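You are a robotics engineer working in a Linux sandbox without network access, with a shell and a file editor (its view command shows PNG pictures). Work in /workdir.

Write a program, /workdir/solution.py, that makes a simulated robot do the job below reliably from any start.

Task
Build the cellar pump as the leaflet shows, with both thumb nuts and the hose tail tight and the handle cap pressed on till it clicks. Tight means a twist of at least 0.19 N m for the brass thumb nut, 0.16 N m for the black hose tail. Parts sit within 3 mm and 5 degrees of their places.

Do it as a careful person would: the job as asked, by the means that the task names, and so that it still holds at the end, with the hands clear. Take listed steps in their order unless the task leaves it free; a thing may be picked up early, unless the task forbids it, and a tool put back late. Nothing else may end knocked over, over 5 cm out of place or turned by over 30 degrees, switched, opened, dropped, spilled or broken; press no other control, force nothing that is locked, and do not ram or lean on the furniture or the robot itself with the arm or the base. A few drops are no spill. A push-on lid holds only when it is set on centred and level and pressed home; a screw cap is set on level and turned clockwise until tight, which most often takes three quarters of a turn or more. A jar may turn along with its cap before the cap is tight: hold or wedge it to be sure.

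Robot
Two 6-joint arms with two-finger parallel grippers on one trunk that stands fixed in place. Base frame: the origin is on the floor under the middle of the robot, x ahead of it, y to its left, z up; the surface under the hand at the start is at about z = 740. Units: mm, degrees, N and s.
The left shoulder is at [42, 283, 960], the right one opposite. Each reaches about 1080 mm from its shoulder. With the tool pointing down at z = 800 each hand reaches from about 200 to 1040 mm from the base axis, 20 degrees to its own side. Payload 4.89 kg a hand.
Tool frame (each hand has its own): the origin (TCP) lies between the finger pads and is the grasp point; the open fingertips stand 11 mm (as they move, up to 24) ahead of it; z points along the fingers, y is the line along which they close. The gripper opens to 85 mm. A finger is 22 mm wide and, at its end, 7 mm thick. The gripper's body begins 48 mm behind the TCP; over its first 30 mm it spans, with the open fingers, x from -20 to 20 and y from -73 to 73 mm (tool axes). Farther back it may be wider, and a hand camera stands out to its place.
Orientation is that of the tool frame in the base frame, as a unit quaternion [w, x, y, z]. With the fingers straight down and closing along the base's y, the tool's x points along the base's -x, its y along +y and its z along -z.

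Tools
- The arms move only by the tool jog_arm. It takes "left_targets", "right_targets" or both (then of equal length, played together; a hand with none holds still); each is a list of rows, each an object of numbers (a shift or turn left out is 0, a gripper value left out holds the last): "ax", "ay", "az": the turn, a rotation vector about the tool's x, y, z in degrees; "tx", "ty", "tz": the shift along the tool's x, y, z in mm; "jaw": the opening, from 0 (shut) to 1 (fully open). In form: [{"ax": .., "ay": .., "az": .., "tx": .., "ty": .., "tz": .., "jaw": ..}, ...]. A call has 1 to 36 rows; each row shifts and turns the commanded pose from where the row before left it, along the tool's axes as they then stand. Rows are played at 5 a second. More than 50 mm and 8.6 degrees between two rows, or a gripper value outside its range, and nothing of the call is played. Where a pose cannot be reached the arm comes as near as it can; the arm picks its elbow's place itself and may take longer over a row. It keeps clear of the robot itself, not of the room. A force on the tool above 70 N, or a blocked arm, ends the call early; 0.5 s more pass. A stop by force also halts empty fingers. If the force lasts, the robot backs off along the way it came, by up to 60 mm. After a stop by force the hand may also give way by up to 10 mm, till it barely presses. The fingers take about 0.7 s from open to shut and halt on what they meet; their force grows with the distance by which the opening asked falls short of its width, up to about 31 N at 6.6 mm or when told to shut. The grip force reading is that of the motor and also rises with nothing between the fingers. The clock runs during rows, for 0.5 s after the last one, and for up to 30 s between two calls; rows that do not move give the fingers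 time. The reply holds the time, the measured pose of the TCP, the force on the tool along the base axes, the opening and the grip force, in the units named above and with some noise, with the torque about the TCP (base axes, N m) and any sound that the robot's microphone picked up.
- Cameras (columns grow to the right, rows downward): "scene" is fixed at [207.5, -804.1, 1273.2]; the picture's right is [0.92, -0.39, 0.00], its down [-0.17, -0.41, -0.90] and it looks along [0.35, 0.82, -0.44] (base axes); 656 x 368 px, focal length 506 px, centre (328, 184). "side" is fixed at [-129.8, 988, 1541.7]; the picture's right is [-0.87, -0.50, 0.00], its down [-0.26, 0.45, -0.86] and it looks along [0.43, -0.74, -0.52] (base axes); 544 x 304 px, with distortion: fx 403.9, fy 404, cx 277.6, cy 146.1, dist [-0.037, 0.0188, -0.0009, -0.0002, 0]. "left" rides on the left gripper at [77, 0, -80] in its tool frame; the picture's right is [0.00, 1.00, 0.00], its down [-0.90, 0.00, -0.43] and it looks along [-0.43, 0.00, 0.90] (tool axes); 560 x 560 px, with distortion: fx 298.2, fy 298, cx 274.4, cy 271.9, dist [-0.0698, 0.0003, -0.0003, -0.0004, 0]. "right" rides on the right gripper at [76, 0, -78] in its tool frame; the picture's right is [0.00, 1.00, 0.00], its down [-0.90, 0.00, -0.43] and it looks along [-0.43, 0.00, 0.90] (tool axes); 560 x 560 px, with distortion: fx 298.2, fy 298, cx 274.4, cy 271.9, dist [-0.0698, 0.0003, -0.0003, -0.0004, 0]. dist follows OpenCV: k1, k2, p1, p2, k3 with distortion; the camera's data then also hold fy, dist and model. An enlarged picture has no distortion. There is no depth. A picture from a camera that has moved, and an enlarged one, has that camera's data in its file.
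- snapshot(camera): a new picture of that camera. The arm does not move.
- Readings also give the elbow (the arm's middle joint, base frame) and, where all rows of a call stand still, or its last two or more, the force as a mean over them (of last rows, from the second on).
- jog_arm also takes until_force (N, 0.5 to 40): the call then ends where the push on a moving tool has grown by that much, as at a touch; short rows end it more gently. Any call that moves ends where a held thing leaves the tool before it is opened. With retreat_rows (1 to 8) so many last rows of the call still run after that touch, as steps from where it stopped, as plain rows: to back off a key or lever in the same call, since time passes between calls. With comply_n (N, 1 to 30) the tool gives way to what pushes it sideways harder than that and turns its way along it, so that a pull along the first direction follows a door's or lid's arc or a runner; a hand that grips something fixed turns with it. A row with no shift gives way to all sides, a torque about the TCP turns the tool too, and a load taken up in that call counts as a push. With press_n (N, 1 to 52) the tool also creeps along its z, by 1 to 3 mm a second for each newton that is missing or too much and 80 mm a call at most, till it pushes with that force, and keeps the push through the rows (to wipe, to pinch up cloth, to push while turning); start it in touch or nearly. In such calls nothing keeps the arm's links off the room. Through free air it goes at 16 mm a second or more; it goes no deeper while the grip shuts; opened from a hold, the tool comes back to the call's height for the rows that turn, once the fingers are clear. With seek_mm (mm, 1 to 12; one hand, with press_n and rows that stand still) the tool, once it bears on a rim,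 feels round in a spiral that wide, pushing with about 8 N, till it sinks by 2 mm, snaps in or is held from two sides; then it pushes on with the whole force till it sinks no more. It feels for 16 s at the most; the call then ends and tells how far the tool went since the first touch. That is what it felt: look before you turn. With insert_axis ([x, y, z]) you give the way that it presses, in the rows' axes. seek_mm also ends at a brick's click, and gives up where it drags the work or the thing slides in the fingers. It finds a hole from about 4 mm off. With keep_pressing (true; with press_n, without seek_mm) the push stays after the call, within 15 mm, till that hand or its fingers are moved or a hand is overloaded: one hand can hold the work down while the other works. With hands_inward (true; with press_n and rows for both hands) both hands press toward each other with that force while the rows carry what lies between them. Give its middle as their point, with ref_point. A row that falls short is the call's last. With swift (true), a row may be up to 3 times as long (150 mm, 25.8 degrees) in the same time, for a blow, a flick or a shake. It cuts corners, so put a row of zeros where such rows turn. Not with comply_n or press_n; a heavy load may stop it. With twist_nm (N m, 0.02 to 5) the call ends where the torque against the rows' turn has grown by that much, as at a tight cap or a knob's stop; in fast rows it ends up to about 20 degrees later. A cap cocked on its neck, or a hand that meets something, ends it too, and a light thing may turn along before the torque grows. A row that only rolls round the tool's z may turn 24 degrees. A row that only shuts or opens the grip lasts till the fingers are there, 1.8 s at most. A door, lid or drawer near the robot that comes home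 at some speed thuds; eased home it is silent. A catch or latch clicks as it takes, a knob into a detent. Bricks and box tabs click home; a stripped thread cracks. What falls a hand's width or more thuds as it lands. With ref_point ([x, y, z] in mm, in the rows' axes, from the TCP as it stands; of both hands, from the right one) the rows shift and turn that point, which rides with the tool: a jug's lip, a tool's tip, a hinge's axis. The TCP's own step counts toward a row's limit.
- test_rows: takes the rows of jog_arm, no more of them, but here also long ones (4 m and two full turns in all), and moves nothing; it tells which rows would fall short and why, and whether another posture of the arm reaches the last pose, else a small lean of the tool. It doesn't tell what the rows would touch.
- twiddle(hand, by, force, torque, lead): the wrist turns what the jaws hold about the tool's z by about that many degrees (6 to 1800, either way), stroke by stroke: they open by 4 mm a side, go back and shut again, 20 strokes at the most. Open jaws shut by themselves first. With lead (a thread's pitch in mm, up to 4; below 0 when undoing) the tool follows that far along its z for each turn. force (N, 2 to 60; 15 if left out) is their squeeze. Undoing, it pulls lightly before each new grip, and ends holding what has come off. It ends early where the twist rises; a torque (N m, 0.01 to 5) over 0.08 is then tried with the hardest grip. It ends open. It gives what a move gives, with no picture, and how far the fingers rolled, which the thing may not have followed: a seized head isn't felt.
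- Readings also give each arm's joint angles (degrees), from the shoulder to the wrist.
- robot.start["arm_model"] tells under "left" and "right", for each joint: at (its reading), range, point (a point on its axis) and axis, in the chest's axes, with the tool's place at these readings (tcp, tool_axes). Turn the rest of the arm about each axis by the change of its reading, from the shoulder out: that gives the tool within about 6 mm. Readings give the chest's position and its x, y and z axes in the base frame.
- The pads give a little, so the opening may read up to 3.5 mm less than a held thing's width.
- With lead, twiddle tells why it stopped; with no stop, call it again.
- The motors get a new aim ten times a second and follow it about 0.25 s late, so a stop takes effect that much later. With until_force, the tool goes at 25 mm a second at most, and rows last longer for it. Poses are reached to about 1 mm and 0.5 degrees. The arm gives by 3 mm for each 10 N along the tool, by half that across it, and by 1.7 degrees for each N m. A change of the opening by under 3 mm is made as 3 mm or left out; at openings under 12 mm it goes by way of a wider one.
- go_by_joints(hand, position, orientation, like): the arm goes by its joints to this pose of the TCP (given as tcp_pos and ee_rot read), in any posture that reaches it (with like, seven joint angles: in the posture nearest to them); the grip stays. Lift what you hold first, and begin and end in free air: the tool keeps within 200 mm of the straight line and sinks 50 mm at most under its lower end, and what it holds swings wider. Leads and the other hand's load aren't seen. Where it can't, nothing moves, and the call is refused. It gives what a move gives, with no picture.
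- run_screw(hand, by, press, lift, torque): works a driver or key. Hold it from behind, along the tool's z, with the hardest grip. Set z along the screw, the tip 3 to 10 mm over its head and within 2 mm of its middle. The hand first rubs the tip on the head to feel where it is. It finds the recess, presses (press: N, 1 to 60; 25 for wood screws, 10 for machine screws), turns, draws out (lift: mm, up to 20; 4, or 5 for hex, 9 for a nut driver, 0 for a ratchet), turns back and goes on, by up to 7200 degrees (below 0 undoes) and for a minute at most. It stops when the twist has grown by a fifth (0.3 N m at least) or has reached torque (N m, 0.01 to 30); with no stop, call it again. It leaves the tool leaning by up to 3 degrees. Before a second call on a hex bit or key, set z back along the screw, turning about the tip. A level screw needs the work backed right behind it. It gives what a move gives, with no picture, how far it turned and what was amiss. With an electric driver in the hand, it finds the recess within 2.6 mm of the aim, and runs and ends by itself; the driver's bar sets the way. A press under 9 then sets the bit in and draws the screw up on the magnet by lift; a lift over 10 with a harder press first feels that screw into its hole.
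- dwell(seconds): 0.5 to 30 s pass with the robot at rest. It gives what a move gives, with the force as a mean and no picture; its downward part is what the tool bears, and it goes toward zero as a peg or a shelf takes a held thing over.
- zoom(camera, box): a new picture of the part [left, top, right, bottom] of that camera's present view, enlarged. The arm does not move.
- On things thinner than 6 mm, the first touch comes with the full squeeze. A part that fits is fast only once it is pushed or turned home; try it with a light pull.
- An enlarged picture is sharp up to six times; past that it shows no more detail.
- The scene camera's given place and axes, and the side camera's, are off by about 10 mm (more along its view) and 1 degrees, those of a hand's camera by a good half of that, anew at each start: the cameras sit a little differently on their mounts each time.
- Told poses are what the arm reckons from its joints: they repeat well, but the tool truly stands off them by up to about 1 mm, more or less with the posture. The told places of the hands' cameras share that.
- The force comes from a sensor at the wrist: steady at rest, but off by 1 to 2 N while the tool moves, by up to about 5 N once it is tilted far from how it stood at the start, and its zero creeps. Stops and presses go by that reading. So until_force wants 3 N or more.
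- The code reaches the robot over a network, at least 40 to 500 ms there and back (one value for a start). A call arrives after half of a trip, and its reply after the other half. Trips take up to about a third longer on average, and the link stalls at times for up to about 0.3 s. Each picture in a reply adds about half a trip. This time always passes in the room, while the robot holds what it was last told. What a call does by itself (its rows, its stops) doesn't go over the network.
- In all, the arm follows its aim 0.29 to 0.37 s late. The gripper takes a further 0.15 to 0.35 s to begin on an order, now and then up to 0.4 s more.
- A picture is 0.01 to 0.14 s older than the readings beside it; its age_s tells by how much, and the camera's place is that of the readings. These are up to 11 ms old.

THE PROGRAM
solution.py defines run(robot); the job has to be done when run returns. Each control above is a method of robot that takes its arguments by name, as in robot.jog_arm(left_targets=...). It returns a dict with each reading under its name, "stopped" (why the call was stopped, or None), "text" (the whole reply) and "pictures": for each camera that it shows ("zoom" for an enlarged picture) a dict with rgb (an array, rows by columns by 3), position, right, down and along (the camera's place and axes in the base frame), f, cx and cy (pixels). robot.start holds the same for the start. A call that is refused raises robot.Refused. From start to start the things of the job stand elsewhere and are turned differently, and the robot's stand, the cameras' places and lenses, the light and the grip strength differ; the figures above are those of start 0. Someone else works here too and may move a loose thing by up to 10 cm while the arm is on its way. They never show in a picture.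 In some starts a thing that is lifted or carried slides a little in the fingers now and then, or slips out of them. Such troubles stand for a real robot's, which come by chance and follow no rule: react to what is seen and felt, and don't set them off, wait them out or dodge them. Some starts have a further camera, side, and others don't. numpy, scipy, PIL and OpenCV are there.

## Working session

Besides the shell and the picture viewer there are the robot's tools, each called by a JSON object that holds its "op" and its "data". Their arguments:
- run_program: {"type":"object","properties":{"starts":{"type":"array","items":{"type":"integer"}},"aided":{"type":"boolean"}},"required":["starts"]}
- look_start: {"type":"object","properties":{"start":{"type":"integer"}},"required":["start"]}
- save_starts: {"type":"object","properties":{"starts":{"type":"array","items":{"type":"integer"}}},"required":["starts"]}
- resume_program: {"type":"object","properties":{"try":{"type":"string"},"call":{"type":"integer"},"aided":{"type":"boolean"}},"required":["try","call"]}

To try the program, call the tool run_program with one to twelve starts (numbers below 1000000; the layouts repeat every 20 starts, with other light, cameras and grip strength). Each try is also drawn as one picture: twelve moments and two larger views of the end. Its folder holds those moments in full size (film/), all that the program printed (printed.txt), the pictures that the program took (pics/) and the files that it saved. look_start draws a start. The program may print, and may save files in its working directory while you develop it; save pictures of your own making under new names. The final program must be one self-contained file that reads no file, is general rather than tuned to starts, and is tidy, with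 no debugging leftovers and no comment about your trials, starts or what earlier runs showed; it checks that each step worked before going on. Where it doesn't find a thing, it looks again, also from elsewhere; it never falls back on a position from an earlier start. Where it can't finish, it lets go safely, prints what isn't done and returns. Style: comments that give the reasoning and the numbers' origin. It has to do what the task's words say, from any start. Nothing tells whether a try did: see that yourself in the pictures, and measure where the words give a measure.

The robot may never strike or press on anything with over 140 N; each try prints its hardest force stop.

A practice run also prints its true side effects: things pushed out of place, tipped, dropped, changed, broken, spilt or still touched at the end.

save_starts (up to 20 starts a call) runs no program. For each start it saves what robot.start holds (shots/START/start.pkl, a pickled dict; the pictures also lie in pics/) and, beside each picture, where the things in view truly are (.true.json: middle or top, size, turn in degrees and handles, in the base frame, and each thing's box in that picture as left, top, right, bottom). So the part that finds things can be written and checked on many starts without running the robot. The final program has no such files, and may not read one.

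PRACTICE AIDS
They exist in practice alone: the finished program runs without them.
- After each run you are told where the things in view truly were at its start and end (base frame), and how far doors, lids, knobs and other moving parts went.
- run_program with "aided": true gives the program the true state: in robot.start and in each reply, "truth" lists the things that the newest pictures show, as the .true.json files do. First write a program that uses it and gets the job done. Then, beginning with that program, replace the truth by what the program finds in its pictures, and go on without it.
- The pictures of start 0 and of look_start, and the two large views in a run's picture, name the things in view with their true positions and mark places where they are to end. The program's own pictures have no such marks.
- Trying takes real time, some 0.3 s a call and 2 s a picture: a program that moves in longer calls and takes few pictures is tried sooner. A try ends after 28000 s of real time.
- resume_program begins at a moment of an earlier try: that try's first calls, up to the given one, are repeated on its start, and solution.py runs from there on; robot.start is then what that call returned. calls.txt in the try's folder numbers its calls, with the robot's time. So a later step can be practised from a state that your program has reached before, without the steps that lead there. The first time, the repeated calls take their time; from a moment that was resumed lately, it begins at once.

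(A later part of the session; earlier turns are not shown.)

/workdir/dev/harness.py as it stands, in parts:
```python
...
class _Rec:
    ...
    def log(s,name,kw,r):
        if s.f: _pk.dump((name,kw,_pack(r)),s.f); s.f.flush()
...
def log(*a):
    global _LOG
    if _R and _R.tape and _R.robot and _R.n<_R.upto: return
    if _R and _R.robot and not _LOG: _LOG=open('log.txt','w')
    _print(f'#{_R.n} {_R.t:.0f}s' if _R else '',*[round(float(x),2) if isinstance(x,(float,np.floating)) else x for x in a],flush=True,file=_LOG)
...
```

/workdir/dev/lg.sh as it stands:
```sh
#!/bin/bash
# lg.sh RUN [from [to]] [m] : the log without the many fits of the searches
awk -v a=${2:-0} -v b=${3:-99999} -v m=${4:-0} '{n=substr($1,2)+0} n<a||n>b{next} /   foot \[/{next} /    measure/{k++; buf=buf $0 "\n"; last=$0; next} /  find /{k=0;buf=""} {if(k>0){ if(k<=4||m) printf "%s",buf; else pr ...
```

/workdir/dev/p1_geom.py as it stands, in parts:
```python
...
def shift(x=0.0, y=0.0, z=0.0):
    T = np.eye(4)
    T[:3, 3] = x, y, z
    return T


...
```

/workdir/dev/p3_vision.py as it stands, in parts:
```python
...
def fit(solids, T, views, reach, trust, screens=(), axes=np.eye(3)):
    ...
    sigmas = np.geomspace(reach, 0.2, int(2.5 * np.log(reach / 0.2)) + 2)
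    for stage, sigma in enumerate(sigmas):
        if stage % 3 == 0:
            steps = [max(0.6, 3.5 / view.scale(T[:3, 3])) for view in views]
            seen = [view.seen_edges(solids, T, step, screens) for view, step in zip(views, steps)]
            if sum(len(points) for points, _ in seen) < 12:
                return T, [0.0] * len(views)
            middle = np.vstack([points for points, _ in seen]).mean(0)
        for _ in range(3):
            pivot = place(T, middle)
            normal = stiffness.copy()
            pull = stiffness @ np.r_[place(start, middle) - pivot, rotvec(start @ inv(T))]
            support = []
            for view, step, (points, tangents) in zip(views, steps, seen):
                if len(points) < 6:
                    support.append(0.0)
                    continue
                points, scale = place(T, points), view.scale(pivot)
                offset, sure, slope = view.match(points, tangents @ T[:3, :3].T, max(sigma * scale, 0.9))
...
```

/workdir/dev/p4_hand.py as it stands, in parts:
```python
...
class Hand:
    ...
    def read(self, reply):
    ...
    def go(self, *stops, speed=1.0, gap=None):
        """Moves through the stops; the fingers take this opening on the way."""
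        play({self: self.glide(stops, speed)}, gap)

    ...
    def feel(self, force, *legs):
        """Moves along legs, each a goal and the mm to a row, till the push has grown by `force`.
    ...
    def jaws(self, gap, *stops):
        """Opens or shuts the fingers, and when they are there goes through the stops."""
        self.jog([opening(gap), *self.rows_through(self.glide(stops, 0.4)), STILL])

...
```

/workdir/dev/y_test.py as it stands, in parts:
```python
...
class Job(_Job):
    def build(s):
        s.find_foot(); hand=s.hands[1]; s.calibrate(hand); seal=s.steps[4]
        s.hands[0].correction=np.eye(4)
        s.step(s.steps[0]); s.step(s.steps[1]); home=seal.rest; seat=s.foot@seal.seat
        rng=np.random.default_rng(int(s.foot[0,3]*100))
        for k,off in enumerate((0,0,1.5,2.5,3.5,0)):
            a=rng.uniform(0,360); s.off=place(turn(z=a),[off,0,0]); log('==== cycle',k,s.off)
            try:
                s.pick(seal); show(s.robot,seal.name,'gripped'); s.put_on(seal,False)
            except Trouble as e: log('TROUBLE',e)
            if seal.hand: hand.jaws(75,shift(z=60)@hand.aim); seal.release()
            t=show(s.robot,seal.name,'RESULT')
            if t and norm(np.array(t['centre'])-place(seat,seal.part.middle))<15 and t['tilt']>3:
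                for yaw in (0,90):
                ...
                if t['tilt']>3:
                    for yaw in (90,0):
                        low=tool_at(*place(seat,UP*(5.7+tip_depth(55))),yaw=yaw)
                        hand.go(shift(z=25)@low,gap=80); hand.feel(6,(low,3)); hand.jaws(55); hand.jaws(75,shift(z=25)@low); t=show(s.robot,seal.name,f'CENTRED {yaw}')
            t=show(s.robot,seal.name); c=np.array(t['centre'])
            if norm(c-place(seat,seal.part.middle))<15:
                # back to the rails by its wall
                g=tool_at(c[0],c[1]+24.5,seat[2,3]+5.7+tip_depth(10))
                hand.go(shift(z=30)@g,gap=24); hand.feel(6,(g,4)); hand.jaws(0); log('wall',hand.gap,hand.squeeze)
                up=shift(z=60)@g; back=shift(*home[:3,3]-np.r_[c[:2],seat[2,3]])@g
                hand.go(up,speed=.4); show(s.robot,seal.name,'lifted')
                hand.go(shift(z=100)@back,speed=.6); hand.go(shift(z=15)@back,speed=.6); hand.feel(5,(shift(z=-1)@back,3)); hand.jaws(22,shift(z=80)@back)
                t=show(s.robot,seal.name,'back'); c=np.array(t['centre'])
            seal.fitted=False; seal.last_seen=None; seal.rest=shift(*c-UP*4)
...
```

```bash
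cd /workdir; for s in 1 2 11 16; do echo == $s; dev/lg.sh 019_start$s | grep -v "^#[0-9]* [0-9]*s  *measure" | awk '/==== cycle/{on=1} on' | grep -v survey | cut -c1-170; done; dev/lg.sh 019_start2 | grep -v "^#[0-9]* [0-9]*s  *measure" | grep -B4 -A12 "PRINT With the casing" | cut -c1-170
```

```text
== 1
#53 132s ==== cycle 0 [0. 0. 0.]
#53 132s grip left [694.19 54.84 780.11 -0.57 1.37 89.93] merit 6.28 of 30
#55 138s find sealing ring 0.86 (array([-150.46, 132.68, 11.8 ]), 0)
#58 146s closed 40.7 1.2 [-0.1 -0.7 0.8] [692.6 55.6 783.5]
#58 146s TRUTH gripped {'centre': [693.0, 55.0, 765.0], 'yaw': -90.0, 'tilt': 0, 'foot_top_z': [761.0, 769.0]}
#60 151s held sealing ring 0.72 [-0.13 0.11 0.34] [-0.05 0.09 0. ]
#60 151s believed [559.77 -94.75 850.62] 1.2
#60 151s TRUTH {'centre': [559.0, -94.0, 852.0], 'yaw': -180.0, 'tilt': 0, 'foot_top_z': [847.0, 856.0]}
#60 151s off [ -0.1 -0.41 -46.33] 0.25 grasp [ 0.12 0.11 23.28] [ 0. 0. -1.]
#65 160s lowered False 6.32 [-0.14 -0.01 5.73] [-0.1 -1.1 0.5] 40.7
#67 162s sits sealing ring 0.85 [ 0.09 0.82 -0.08] [ 0.13 -0.83 0. ]
#67 162s TRUTH RESULT {'centre': [560.0, -94.0, 805.0], 'yaw': -180.0, 'tilt': 1, 'foot_top_z': [801.0, 810.0]}
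#67 162s TRUTH {'centre': [560.0, -94.0, 805.0], 'yaw': -180.0, 'tilt': 1, 'foot_top_z': [801.0, 810.0]}
#70 169s wall 10.0 37.1
#71 171s TRUTH lifted {'centre': [561.0, -94.0, 866.0], 'yaw': -177.0, 'tilt': 2, 'foot_top_z': [861.0, 871.0]}
#75 180s TRUTH back {'centre': [694.0, 55.0, 765.0], 'yaw': -176.0, 'tilt': 0, 'foot_top_z': [761.0, 769.0]}
#75 180s ==== cycle 1 [0. 0. 0.]
#75 180s grip left [694. 55. 783.2 0. 0. 90. ] merit 7.13 of 74
#77 183s find sealing ring 0.85 (array([-150.19, 134.2 , 11.73]), 0)
#80 191s closed 40.7 2.6 [ 0.6 -0.6 2.3] [694.4 55. 783.4]
#80 191s TRUTH gripped {'centre': [694.0, 55.0, 765.0], 'yaw': -176.0, 'tilt': 0, 'foot_top_z': [761.0, 769.0]}
#82 196s held sealing ring 0.72 [ 0.13 -0.11 -0.35] [-0.02 0.02 0. ]
#82 196s believed [560.24 -94.54 849.87] 1.8
#82 196s TRUTH {'centre': [560.0, -94.0, 851.0], 'yaw': 94.0, 'tilt': 0, 'foot_top_z': [847.0, 855.0]}
#82 196s off [ -0.68 0.05 -45.49] 0.04 grasp [-0.43 -0.11 23.13] [ 0. 0. -1.]
#84 201s lowered False 6.48 [-0.32 -0.06 6.99] [ 0.6 -0.7 -0.2] 40.7
#86 204s sits sealing ring 0.85 [ 0.01 -0.36 -0.17] [ 0.14 -0.87 -0. ]
#86 204s TRUTH RESULT {'centre': [559.0, -95.0, 805.0], 'yaw': 94.0, 'tilt': 1, 'foot_top_z': [801.0, 810.0]}
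#86 204s TRUTH {'centre': [559.0, -95.0, 805.0], 'yaw': 94.0, 'tilt': 1, 'foot_top_z': [801.0, 810.0]}
#89 211s wall 0.0 26.9
#90 212s ~ jog_arm stopped in row 3 (left hand): the held thing left the tool; the commanded pose is now the measured one
#90 212s PRINT Stopped, as an arm was stopped: stopped in row 3 (left hand): the held thing left the tool; the commanded pose is now the measured one. Not done: shaft, im
#91 215s PRINT sim 215 cpu 45 calls 91
== 2
#64 171s ==== cycle 0 [0. 0. 0.]
#64 171s grip left [693.32 204.82 782.42 0.7 1.29 89.93] merit 6.93 of 60
#66 175s find sealing ring 0.89 (array([-150.25, 132.64, 11.72]), 0)
#69 184s closed 41.0 1.5 [0.2 0. 1.3] [693.1 205.2 783. ]
#69 184s TRUTH gripped {'centre': [693.0, 205.0, 765.0], 'yaw': -90.0, 'tilt': 0, 'foot_top_z': [761.0, 769.0]}
#71 189s held sealing ring 0.82 [ 0.24 -0.08 -0.51] [-0.02 -0.06 -0. ]
#71 189s believed [560.65 54.82 850.08] 1.3
#71 189s TRUTH {'centre': [560.0, 55.0, 851.0], 'yaw': -180.0, 'tilt': 0, 'foot_top_z': [847.0, 855.0]}
#71 189s off [ -0.83 0.01 -45.71] 0.11 grasp [-0.49 -0.08 23.02] [ 0.01 0. -1. ]
#76 197s lowered False 6.54 [-0.62 0.1 7.21] [ 0.4 -0.6 0.6] 41.0
#78 199s sits sealing ring 0.92 [-0.46 -0.37 0.19] [ 0.01 -1.02 0. ]
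#78 199s TRUTH RESULT {'centre': [559.0, 55.0, 805.0], 'yaw': 180.0, 'tilt': 1, 'foot_top_z': [801.0, 810.0]}
#78 199s TRUTH {'centre': [559.0, 55.0, 805.0], 'yaw': 180.0, 'tilt': 1, 'foot_top_z': [801.0, 810.0]}
#81 206s wall 0.0 12.1
#82 207s ~ jog_arm stopped in row 3 (left hand): the held thing left the tool; the commanded pose is now the measured one
#82 207s PRINT Stopped, as an arm was stopped: stopped in row 3 (left hand): the held thing left the tool; the commanded pose is now the measured one. Not done: shaft, im
#83 210s PRINT sim 210 cpu 68 calls 83
== 11
#54 152s ==== cycle 0 [0. 0. 0.]
#54 152s grip left [705. 112.35 785.13 0.08 -0.23 -0.41] merit 1.08 of 48
#56 157s find sealing ring 0.87 (array([-150.28, 131.95, 11.74]), 0)
#56 157s grip left [692.42 104.28 781.74 0.18 -0.04 89.59] merit 6.61 of 74
#58 161s find sealing ring 0.88 (array([-150.78, 132.42, 11.62]), 0)
#61 172s closed 40.8 1.2 [-0.5 -0.2 -0.6] [693. 104.8 781.4]
#61 172s TRUTH gripped {'centre': [694.0, 105.0, 765.0], 'yaw': -90.0, 'tilt': 0, 'foot_top_z': [761.0, 769.0]}
#63 177s held sealing ring 0.77 [ 0.65 -0.59 -0.46] [-0.02 -0.22 0. ]
#63 177s believed [560.02 -45.93 848.94] 1.2
#63 177s TRUTH {'centre': [560.0, -45.0, 851.0], 'yaw': -179.0, 'tilt': 0, 'foot_top_z': [847.0, 855.0]}
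#63 177s off [ -1.16 0.8 -44.52] 0.3 grasp [-0.64 -0.59 22.07] [ 0. 0. -1.]
#65 183s lowered False 7.58 [-0.01 0.15 8.02] [-0.4 0. -0.5] 40.4
#67 186s sits sealing ring 0.87 [-0.58 0.54 -0.77] [ 0.21 -1.01 -0. ]
#67 186s TRUTH RESULT {'centre': [559.0, -44.0, 805.0], 'yaw': -179.0, 'tilt': 1, 'foot_top_z': [801.0, 810.0]}
#67 186s TRUTH {'centre': [559.0, -44.0, 805.0], 'yaw': -179.0, 'tilt': 1, 'foot_top_z': [801.0, 810.0]}
#70 193s wall 0.0 15.3
#71 194s ~ jog_arm stopped in row 3 (left hand): the held thing left the tool; the commanded pose is now the measured one
#71 194s PRINT Stopped, as an arm was stopped: stopped in row 3 (left hand): the held thing left the tool; the commanded pose is now the measured one. Not done: shaft, im
#72 198s PRINT sim 198 cpu 43 calls 72
== 16
#50 139s ==== cycle 0 [0. 0. 0.]
#50 139s grip left [847.75 105.36 783.32 -2.68 1.29 90. ] merit 5.61 of 74
#52 145s find sealing ring 0.84 (array([-150.3 , 132.76, 12.02]), 0)
#55 154s closed 41.2 2.4 [ 0.3 -0.4 2.7] [842.7 104.8 783.6]
#55 154s TRUTH gripped {'centre': [842.0, 105.0, 765.0], 'yaw': -90.0, 'tilt': 0, 'foot_top_z': [761.0, 769.0]}
#57 159s held sealing ring 0.74 [ 0.04 -0.12 -0.41] [-0.07 0.11 -0. ]
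#57 159s believed [709.84 -45.22 849.63] 1.7
#57 159s TRUTH {'centre': [710.0, -45.0, 851.0], 'yaw': -180.0, 'tilt': 0, 'foot_top_z': [846.0, 855.0]}
#57 159s off [ -0.3 0.21 -45.08] 0.26 grasp [-0.61 -0.12 23.96] [ 0. 0. -1.]
#62 169s lowered False 5.64 [-0.24 -0.09 5.68] [-0.4 -0.3 0.2] 40.7
#64 171s sits sealing ring 0.85 [ 0.5 -0.69 -0.21] [-0.04 -0.75 0. ]
#64 171s TRUTH RESULT {'centre': [710.0, -46.0, 805.0], 'yaw': 177.0, 'tilt': 1, 'foot_top_z': [801.0, 810.0]}
#64 171s TRUTH {'centre': [710.0, -46.0, 805.0], 'yaw': 177.0, 'tilt': 1, 'foot_top_z': [801.0, 810.0]}
#67 179s wall 0.0 24.5
#68 180s ~ jog_arm stopped in row 3 (left hand): the held thing left the tool; the commanded pose is now the measured one
#68 180s PRINT Stopped, as an arm was stopped: stopped in row 3 (left hand): the held thing left the tool; the commanded pose is now the measured one. Not done: shaft, im
#69 184s PRINT sim 184 cpu 46 calls 69
#39 97s grip left [554. 345.09 774.3 0.04 -0.09 15.26] merit 14.47 of 16
#41 101s find casing 0.79 (array([-289.73, -6.44, 21.13]), 0)
#44 110s closed 72.2 21.6 [-0.2 0. 0.7] [554.4 345.4 772.9]
#45 112s ~ jog_arm stopped in row 7 (left hand): the held thing left the tool; the commanded pose is now the measured one
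#45 112s PRINT With the casing: an arm was stopped: stopped in row 7 (left hand): the held thing left the tool; the commanded pose is now the measured one.
#51 118s find casing 0.68 (array([-272.91, -24.37, 21.71]), 0)
#51 118s grip left [536.13 328.12 774.35 0.11 -0.05 16.6 ] merit 14.44 of 16
#54 142s find casing 0.79 (array([-273.16, -24.34, 21.2 ]), 0)
#57 154s closed 72.2 22.0 [-1. -0.6 1.1] [536.7 328.4 773. ]
#59 159s survey left [ 0.02 -0.24 0.02] [ 0. -0.02 -0.23] 0.58
#59 159s held casing 0.66 [-0.22 -0.09 0.05] [0.28 0.1 0.07]
#59 159s believed [559.88 55.44 866.6 ] 21.7
#59 159s TRUTH {'centre': [537.0, 55.0, 867.0], 'yaw': -90.0, 'tilt': 0, 'foot_top_z': [844.0, 889.0]}
#59 159s off [ -0.01 -0.28 -62.09] 0.46 grasp [ 0.31 -0.1 21.2 ] [-0. 0. -1.]
#62 169s lowered True [ 0.24 -0.05 -0.81] [-0.6 -0.3 1.2] [ 0.04 -0.08 0.06]
#64 171s survey left [ 0.02 -0.2 -1.12] [-0. 0.02 -0.13] 0.55
#64 171s sits casing 0.75 [0.44 0.81 0.44] [ 1.28 -0.03 0.08]
```

```bash
cd /workdir/dev; python3 - <<'E'
def sub(f,a,b,n=1):
    s=open(f).read(); assert s.count(a)>=1,(f,a); open(f,'w').write(s.replace(a,b) if n==0 else s.replace(a,b,n))
sub('y_test.py',"enumerate((0,0,1.5,2.5,3.5,0))","enumerate((3,2,4,2.5,5))")
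sub('y_test.py',"hand.go(shift(z=30)@g,gap=24); hand.feel(6,(g,4)); hand.jaws(0); log('wall',hand.gap,hand.squeeze)",
"""for _ in range(3):
                    hand.jaws(24,shift(z=30)@g); hand.feel(4,(shift(z=4)@g,5),(shift(z=-3)@g,1)); hand.jaws(0); log('wall',hand.gap,hand.squeeze)
                    if hand.gap>5: break""")
E
cd ..; python3 dev/build.py
```

```text
1991 lines
```

{"op": "run_program", "data": {"starts": [1,3,13,16], "aided": true}}

```text
start 1: the program ran to its end; ended at 420 s after 182 calls; force stops 0; side effects: none; picture: runs/020_start1/film.png
truly, at the start (base frame, mm): slotted strainer ring middle [456.0, 123.0, 762.0], turned -9.0 degrees; yellow pump casing middle [632.0, 223.0, 774.0], turned 28.0 degrees; white ceramic shaft middle [495.0, -245.0, 785.0], turned -90.0 degrees; red impeller middle [584.0, -298.0, 773.0], turned 30.0 degrees; blue sealing ring middle [693.0, 55.0, 765.0], turned -90.0 degrees; pump motor middle [727.0, -399.0, 796.0], turned 23.0 degrees; green valve poppet middle [491.0, -439.0, 766.0], turned 11.0 degrees; brass thumb nut middle [746.0, -9.0, 760.0], turned -96.0 degrees; brass thumb nut middle [668.0, -37.0, 760.0], turned -17.0 degrees; black hose tail middle [504.0, -367.0, 769.0], turned -77.0 degrees; yellow handle cap middle [724.0, -284.0, 774.0], turned 0.0 degrees; pump foot middle [560.0, -95.0, 791.0], turned -90.0 degrees; pump work board middle [600.0, -95.0, 759.0], turned -90.0 degrees; pump leaflet middle [872.0, -95.0, 873.0], turned -90.0 degrees
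truly, at the end (base frame, mm): slotted strainer ring middle [560.0, -95.0, 772.0], turned 20.0 degrees; yellow pump casing middle [536.0, -94.0, 804.0], turned -90.0 degrees; white ceramic shaft middle [495.0, -245.0, 785.0], turned -90.0 degrees; red impeller middle [584.0, -298.0, 773.0], turned 30.0 degrees; blue sealing ring middle [694.0, 54.0, 765.0], turned -178.0 degrees; pump motor middle [727.0, -399.0, 796.0], turned 23.0 degrees; green valve poppet middle [491.0, -439.0, 766.0], turned 11.0 degrees; brass thumb nut middle [746.0, -9.0, 760.0], turned -96.0 degrees; brass thumb nut middle [668.0, -37.0, 760.0], turned -17.0 degrees; black hose tail middle [499.0, -368.0, 769.0], turned -121.0 degrees; yellow handle cap middle [724.0, -284.0, 774.0], turned 0.0 degrees
With the casing: the casing has moved.
The pump is built.
sim 420 cpu 77 calls 182

start 3: the program ran to its end; ended at 318 s after 139 calls; force stops 0; side effects: none; picture: runs/020_start3/film.png
truly, at the start (base frame, mm): slotted strainer ring middle [558.0, 188.0, 762.0], turned 51.0 degrees; yellow pump casing middle [729.0, 336.0, 774.0], turned 1.0 degrees; white ceramic shaft middle [595.0, -145.0, 785.0], turned -90.0 degrees; red impeller middle [806.0, -199.0, 773.0], turned 83.0 degrees; blue sealing ring middle [793.0, 155.0, 765.0], turned -90.0 degrees; pump motor middle [739.0, -364.0, 794.0], turned -74.0 degrees; green valve poppet middle [553.0, -254.0, 766.0], turned -70.0 degrees; brass thumb nut middle [691.0, 228.0, 760.0], turned 89.0 degrees; brass thumb nut middle [732.0, 138.0, 760.0], turned 172.0 degrees; black hose tail middle [496.0, -134.0, 757.0], turned 154.0 degrees; yellow handle cap middle [795.0, -110.0, 774.0], turned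 -90.0 degrees; pump foot middle [660.0, 5.0, 791.0], turned -90.0 degrees; pump work board middle [700.0, 5.0, 759.0], turned -90.0 degrees; pump leaflet middle [974.0, -15.0, 873.0], turned -90.0 degrees
truly, at the end (base frame, mm): slotted strainer ring middle [660.0, 4.0, 772.0], turned 81.0 degrees; yellow pump casing middle [636.0, 5.0, 804.0], turned -90.0 degrees; white ceramic shaft middle [595.0, -145.0, 785.0], turned -90.0 degrees; red impeller middle [806.0, -199.0, 773.0], turned 83.0 degrees; blue sealing ring middle [797.0, 162.0, 765.0], turned -169.0 degrees; pump motor middle [739.0, -364.0, 794.0], turned -74.0 degrees; green valve poppet middle [553.0, -254.0, 766.0], turned -70.0 degrees; brass thumb nut middle [691.0, 228.0, 760.0], turned 89.0 degrees; brass thumb nut middle [732.0, 138.0, 760.0], turned 172.0 degrees; black hose tail middle [496.0, -134.0, 757.0], turned 154.0 degrees; yellow handle cap middle [795.0, -110.0, 774.0], turned -90.0 degrees
The pump is built.
sim 318 cpu 59 calls 139

start 13: the program ran to its end; ended at 424 s after 174 calls; force stops 0; side effects: none; picture: runs/020_start13/film.png
truly, at the start (base frame, mm): slotted strainer ring middle [525.0, 162.0, 758.0], turned 8.0 degrees; yellow pump casing middle [665.0, 295.0, 774.0], turned -4.0 degrees; white ceramic shaft middle [595.0, -145.0, 785.0], turned -90.0 degrees; red impeller middle [767.0, 46.0, 773.0], turned -89.0 degrees; blue sealing ring middle [793.0, 155.0, 765.0], turned -90.0 degrees; pump motor middle [735.0, -358.0, 794.0], turned 140.0 degrees; green valve poppet middle [633.0, -227.0, 766.0], turned -95.0 degrees; brass thumb nut middle [838.0, -215.0, 760.0], turned -86.0 degrees; brass thumb nut middle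 [741.0, -46.0, 760.0], turned 162.0 degrees; black hose tail middle [500.0, -207.0, 757.0], turned 119.0 degrees; yellow handle cap middle [774.0, -141.0, 774.0], turned -136.0 degrees; pump foot middle [660.0, 5.0, 791.0], turned -90.0 degrees; pump work board middle [700.0, 5.0, 759.0], turned -90.0 degrees
truly, at the end (base frame, mm): slotted strainer ring middle [659.0, 5.0, 772.0], turned -21.0 degrees; yellow pump casing middle [637.0, 6.0, 804.0], turned -90.0 degrees; white ceramic shaft middle [595.0, -145.0, 785.0], turned -90.0 degrees; red impeller middle [767.0, 46.0, 773.0], turned -89.0 degrees; blue sealing ring middle [809.0, 159.0, 765.0], turned 103.0 degrees; pump motor middle [735.0, -358.0, 794.0], turned 140.0 degrees; green valve poppet middle [633.0, -227.0, 766.0], turned -95.0 degrees; brass thumb nut middle [838.0, -215.0, 760.0], turned -86.0 degrees; brass thumb nut middle [741.0, -46.0, 760.0], turned 162.0 degrees; black hose tail middle [500.0, -207.0, 757.0], turned 119.0 degrees; yellow handle cap middle [774.0, -141.0, 774.0], turned -136.0 degrees
The pump is built.
sim 424 cpu 60 calls 174

start 16: the program ran to its end; ended at 342 s after 131 calls; force stops 0; side effects: none; picture: runs/020_start16/film.png
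truly, at the start (base frame, mm): slotted strainer ring middle [582.0, 120.0, 760.0], turned -161.0 degrees; yellow pump casing middle [715.0, 241.0, 774.0], turned 74.0 degrees; white ceramic shaft middle [645.0, -195.0, 785.0], turned -90.0 degrees; red impeller middle [790.0, -234.0, 773.0], turned 84.0 degrees; blue sealing ring middle [843.0, 105.0, 765.0], turned -90.0 degrees; pump motor middle [833.0, -344.0, 796.0], turned 147.0 degrees; green valve poppet middle [609.0, -311.0, 766.0], turned -25.0 degrees; brass thumb nut middle [802.0, 31.0, 760.0], turned 6.0 degrees; brass thumb nut middle [802.0, -136.0, 760.0], turned -71.0 degrees; black hose tail middle [691.0, -388.0, 769.0], turned 163.0 degrees; yellow handle cap middle [872.0, -220.0, 774.0], turned -115.0 degrees; pump foot middle [710.0, -45.0, 791.0], turned -90.0 degrees; pump work board middle [750.0, -45.0, 759.0], turned -90.0 degrees
truly, at the end (base frame, mm): slotted strainer ring middle [710.0, -45.0, 772.0], turned 153.0 degrees; yellow pump casing middle [687.0, -45.0, 804.0], turned -90.0 degrees; white ceramic shaft middle [645.0, -195.0, 785.0], turned -90.0 degrees; red impeller middle [790.0, -234.0, 773.0], turned 84.0 degrees; blue sealing ring middle [847.0, 104.0, 765.0], turned 80.0 degrees; pump motor middle [833.0, -344.0, 796.0], turned 147.0 degrees; green valve poppet middle [609.0, -311.0, 766.0], turned -25.0 degrees; brass thumb nut middle [802.0, 31.0, 760.0], turned 6.0 degrees; brass thumb nut middle [802.0, -136.0, 760.0], turned -71.0 degrees; black hose tail middle [613.0, -454.0, 757.0], turned 146.0 degrees; yellow handle cap middle [872.0, -220.0, 774.0], turned -115.0 degrees
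The pump is built.
sim 342 cpu 63 calls 131
```

```bash
cd /workdir; for s in 1 3 13 16; do echo == $s; dev/lg.sh 020_start$s | awk '/==== cycle/{on=1} on' | grep -E "cycle|RESULT|PRESSED|CENTRED|TROUBLE|press|sits|lowered" | sed "s/'yaw': [-0-9.]*, //; s/, 'foot_top_z.*//" | cut -c1-130; done
```

```text
== 1
#64 169s ==== cycle 0 [-2.48 1.68 0. ]
#81 203s lowered False 6.77 [ 0.53 -0.74 7.27] [-0.1 -0.5 0.1] 40.7
#83 205s sits sealing ring 0.86 [-0.21 -0. -0.1 ] [ 0.07 -0.83 -0. ]
#83 205s TRUTH RESULT {'centre': [559.0, -95.0, 805.0], 'tilt': 1
#91 225s ==== cycle 1 [-1.52 -1.3 0. ]
#101 247s lowered False 6.85 [0.29 0.13 6.98] [-0.2 -0.9 0.1] 40.7
#103 250s sits sealing ring 0.86 [-0.32 -0.23 -0.08] [ 0.04 -0.81 -0. ]
#103 250s TRUTH RESULT {'centre': [558.0, -95.0, 805.0], 'tilt': 1
#111 269s ==== cycle 2 [-0.2 -4. 0. ]
#122 294s lowered False 7.64 [0.44 0.26 7.71] [ 0. -1.2 0.7] 40.7
#124 296s sits sealing ring 0.85 [ 0.74 -1.03 0.07] [ 0.01 -0.66 0. ]
#124 296s TRUTH RESULT {'centre': [559.0, -96.0, 805.0], 'tilt': 1
#132 316s ==== cycle 3 [2.04 1.44 0. ]
#148 347s lowered False 3.05 [-0.07 0.03 2.78] [ 0.5 -1.4 0.1] 38.9
#150 349s sits sealing ring 0.86 [-0.29 0.19 -0.13] [ 0.16 -0.8 0. ]
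#150 349s TRUTH RESULT {'centre': [558.0, -94.0, 805.0], 'tilt': 1
#158 369s ==== cycle 4 [-0.75 4.94 0. ]
#171 395s lowered False 8.63 [-0.51 -0.22 8.34] [ 0.3 -0.8 -0.1] 41.1
#173 397s sits sealing ring 0.85 [ 0.57 0.8 -0.01] [ 0.14 -0.82 -0. ]
#173 397s TRUTH RESULT {'centre': [559.0, -94.0, 805.0], 'tilt': 1
== 3
#56 134s ==== cycle 0 [-1.5 2.6 0. ]
#68 162s lowered False 7.37 [-0.45 0.03 7.39] [-0.8 -0.1 0.1] 41.1
#70 164s sits sealing ring 0.91 [-0.72 0.31 -0.11] [ 0.07 -0.95 0. ]
#70 164s TRUTH RESULT {'centre': [659.0, 5.0, 805.0], 'tilt': 1
#78 184s ==== cycle 1 [-0.65 -1.89 0. ]
#85 199s TROUBLE the sealing ring is not seen in the fingers
#86 204s TRUTH RESULT {'centre': [798.0, 162.0, 765.0], 'tilt': 0
#86 204s ==== cycle 2 [ 3.39 -2.12 0. ]
#91 214s TROUBLE the fingers missed the sealing ring
#91 214s TRUTH RESULT {'centre': [798.0, 168.0, 769.0], 'tilt': 25
#91 214s ==== cycle 3 [-2.49 -0.27 0. ]
#105 240s lowered False 4.82 [ 0.14 -0.41 4.84] [-0.6 0.3 0.4] 40.3
#107 242s sits sealing ring 0.33 [ 0.36 -0.32 5.57] [ 0.9 -0.8 0. ]
#108 242s sits sealing ring 0.35 [-0.31 -0.22 6.6 ] [ 0.88 -0.09 0. ]
#108 242s TROUBLE the sealing ring is not on its seat
#108 242s TRUTH RESULT {'centre': [656.0, 5.0, 804.0], 'tilt': 32
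#110 249s press 3.07 [-0.1 -0.2 1.6]
#111 250s TRUTH PRESSED 0 {'centre': [655.0, 5.0, 807.0], 'tilt': 11
#113 256s press 4.37 [-0.1 0. 2.1]
#114 258s TRUTH PRESSED 90 {'centre': [657.0, 5.0, 807.0], 'tilt': 6
#118 266s TRUTH CENTRED 90 {'centre': [660.0, 5.0, 805.0], 'tilt': 1
#122 275s TRUTH CENTRED 0 {'centre': [660.0, 5.0, 805.0], 'tilt': 1
#130 295s ==== cycle 4 [-0.29 -4.99 0. ]
#137 310s TROUBLE the sealing ring is not seen in the fingers
#138 315s TRUTH RESULT {'centre': [797.0, 162.0, 765.0], 'tilt': 0
== 13
#56 148s ==== cycle 0 [-2.97 -0.42 0. ]
#68 177s lowered False 6.92 [ 0.13 -0.47 6.74] [-0.3 -0.1 0.2] 40.3
#70 180s sits sealing ring 0.3 [-0.43 0.35 5.44] [ 0.07 -0.7 0. ]
#71 180s sits sealing ring 0.17 [-1.02 0.04 4.96] [ 0.27 -4.22 -0. ]
#71 180s TROUBLE the sealing ring is not on its seat
#71 180s TRUTH RESULT {'centre': [652.0, 5.0, 808.0], 'tilt': 22
#73 187s press 3.48 [-0.5 -0.4 1.7]
#74 189s TRUTH PRESSED 0 {'centre': [652.0, 5.0, 808.0], 'tilt': 21
#76 195s press 4.28 [-1.1 -0.3 1.5]
#77 197s TRUTH PRESSED 90 {'centre': [656.0, 5.0, 807.0], 'tilt': 10
#81 206s TRUTH CENTRED 90 {'centre': [664.0, 2.0, 807.0], 'tilt': 15
#85 216s TRUTH CENTRED 0 {'centre': [663.0, 4.0, 807.0], 'tilt': 10
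#93 237s ==== cycle 1 [-1.99 -0.21 0. ]
#98 249s TROUBLE the fingers missed the sealing ring
#98 249s TRUTH RESULT {'centre': [800.0, 170.0, 766.0], 'tilt': 8
#98 249s ==== cycle 2 [-1.94 3.5 0. ]
#112 280s lowered False 7.06 [0.28 0.07 7.75] [ 1. -0.6 2.2] 40.3
#114 282s sits sealing ring 0.82 [-1.47 4.87 0.81] [10.73 3.43 -0. ]
#115 282s sits sealing ring 0.82 [-1.47 4.87 0.78] [10.7 3.4 -0. ]
#115 282s TROUBLE the sealing ring is not on its seat
#115 282s TRUTH RESULT {'centre': [658.0, 10.0, 807.0], 'tilt': 12
#117 289s press 4.68 [-1.1 -0.1 2.1]
#118 291s TRUTH PRESSED 0 {'centre': [659.0, 9.0, 807.0], 'tilt': 7
#120 297s press 1.38 [-0.9 -0.5 1.2]
#121 299s TRUTH PRESSED 90 {'centre': [660.0, 6.0, 805.0], 'tilt': 1
#129 322s ==== cycle 3 [2.49 0.24 0. ]
#134 333s TROUBLE the fingers missed the sealing ring
#134 333s TRUTH RESULT {'centre': [798.0, 171.0, 765.0], 'tilt': 0
#134 333s ==== cycle 4 [ 3.92 -3.11 0. ]
#148 361s lowered False 7.19 [ 0.13 -0.41 7.57] [-0.6 -0.4 0.4] 40.3
#150 364s sits sealing ring 0.29 [ 1.17 -0.19 1.95] [0.15 1.88 0. ]
#151 364s sits sealing ring 0.24 [ 1.05 -0.15 5.42] [-0.63 4.04 -0. ]
#151 364s TROUBLE the sealing ring is not on its seat
#151 364s TRUTH RESULT {'centre': [665.0, 6.0, 811.0], 'tilt': 43
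#153 372s press 4.48 [-1.1 0. 1.8]
#154 373s TRUTH PRESSED 0 {'centre': [667.0, 6.0, 808.0], 'tilt': 23
#156 379s press 3.38 [-0.9 -0.3 1.3]
#157 381s TRUTH PRESSED 90 {'centre': [662.0, 4.0, 807.0], 'tilt': 7
#161 390s TRUTH CENTRED 90 {'centre': [664.0, -1.0, 808.0], 'tilt': 22
#165 400s TRUTH CENTRED 0 {'centre': [668.0, 3.0, 809.0], 'tilt': 30
== 16
#48 137s ==== cycle 0 [ 0.69 -2.92 0. ]
#58 163s lowered False 7.08 [-0.14 0.7 7.28] [-0.1 -0.2 0.4] 40.7
#60 166s sits sealing ring 0.87 [ 0.59 -1.18 -0.25] [-0.03 -0.8 0. ]
#60 166s TRUTH RESULT {'centre': [710.0, -46.0, 805.0], 'tilt': 1
#68 187s ==== cycle 1 [1.34 1.48 0. ]
#75 202s TROUBLE the sealing ring is not seen in the fingers
#76 208s TRUTH RESULT {'centre': [847.0, 104.0, 765.0], 'tilt': 0
#76 208s ==== cycle 2 [ 3.22 -2.38 0. ]
#83 223s TROUBLE the sealing ring is not seen in the fingers
#84 229s TRUTH RESULT {'centre': [847.0, 104.0, 765.0], 'tilt': 0
#84 229s ==== cycle 3 [ 1.16 -2.21 0. ]
#91 244s TROUBLE the sealing ring is not seen in the fingers
#92 249s TRUTH RESULT {'centre': [847.0, 105.0, 765.0], 'tilt': 0
#92 249s ==== cycle 4 [-4.84 1.26 0. ]
#105 279s lowered False 4.04 [ 0.15 -0.63 3.64] [-0.1 -0.6 0.3] 40.3
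#107 282s sits sealing ring 0.33 [-0.39 -0.19 6.32] [0. 0.35 0. ]
#108 282s sits sealing ring 0.26 [0.32 0.97 4.66] [ 1.37 -1.38 0. ]
#108 282s TROUBLE the sealing ring is not on its seat
#108 282s TRUTH RESULT {'centre': [704.0, -45.0, 811.0], 'tilt': 40
#110 289s press 2.47 [-0.3 0.5 8.1]
#111 291s TRUTH PRESSED 0 {'centre': [704.0, -45.0, 807.0], 'tilt': 12
#113 296s press 4.07 [-0.4 -0.4 1.5]
#114 298s TRUTH PRESSED 90 {'centre': [706.0, -45.0, 807.0], 'tilt': 8
#118 308s TRUTH CENTRED 90 {'centre': [711.0, -45.0, 805.0], 'tilt': 1
#122 318s TRUTH CENTRED 0 {'centre': [711.0, -45.0, 805.0], 'tilt': 1
```

```bash
cd /workdir; ls; ls dev; wc -l dev/*.py; ls runs | tail -30
```

```text
dev
pics
runs
shots
solution.py
start0
build.py
cal5.pkl
cal6.pkl
cal7.pkl
devlib.py
dims.py
dims2.py
harness.py
head.py
lg.sh
lib0.py
mock.py
mont.py
old
p1_geom.py
p2_parts.py
p3_vision.py
p4_hand.py
p5_bench.py
p6_find.py
p7_screw.py
p8_job.py
t_detect.py
t_find.py
x_arm.py
y_test.py
    21 dev/build.py
    66 dev/devlib.py
   105 dev/dims.py
    30 dev/dims2.py
    83 dev/harness.py
     8 dev/head.py
    67 dev/lib0.py
   124 dev/mock.py
    17 dev/mont.py
   222 dev/p1_geom.py
   141 dev/p2_parts.py
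   246 dev/p3_vision.py
   230 dev/p4_hand.py
   332 dev/p5_bench.py
   137 dev/p6_find.py
   114 dev/p7_screw.py
   401 dev/p8_job.py
    29 dev/t_detect.py
    24 dev/t_find.py
    35 dev/x_arm.py
    57 dev/y_test.py
  2489 total
015_start13
015_start16
015_start19
015_start2
015_start3
015_start5
016_start0
016_start10
016_start19
016_start3
017_start0
017_start10
017_start19
017_start3
018_start1
018_start11
018_start13
018_start16
018_start19
018_start2
018_start3
018_start5
019_start1
019_start11
019_start16
019_start2
020_start1
020_start13
020_start16
020_start3
```

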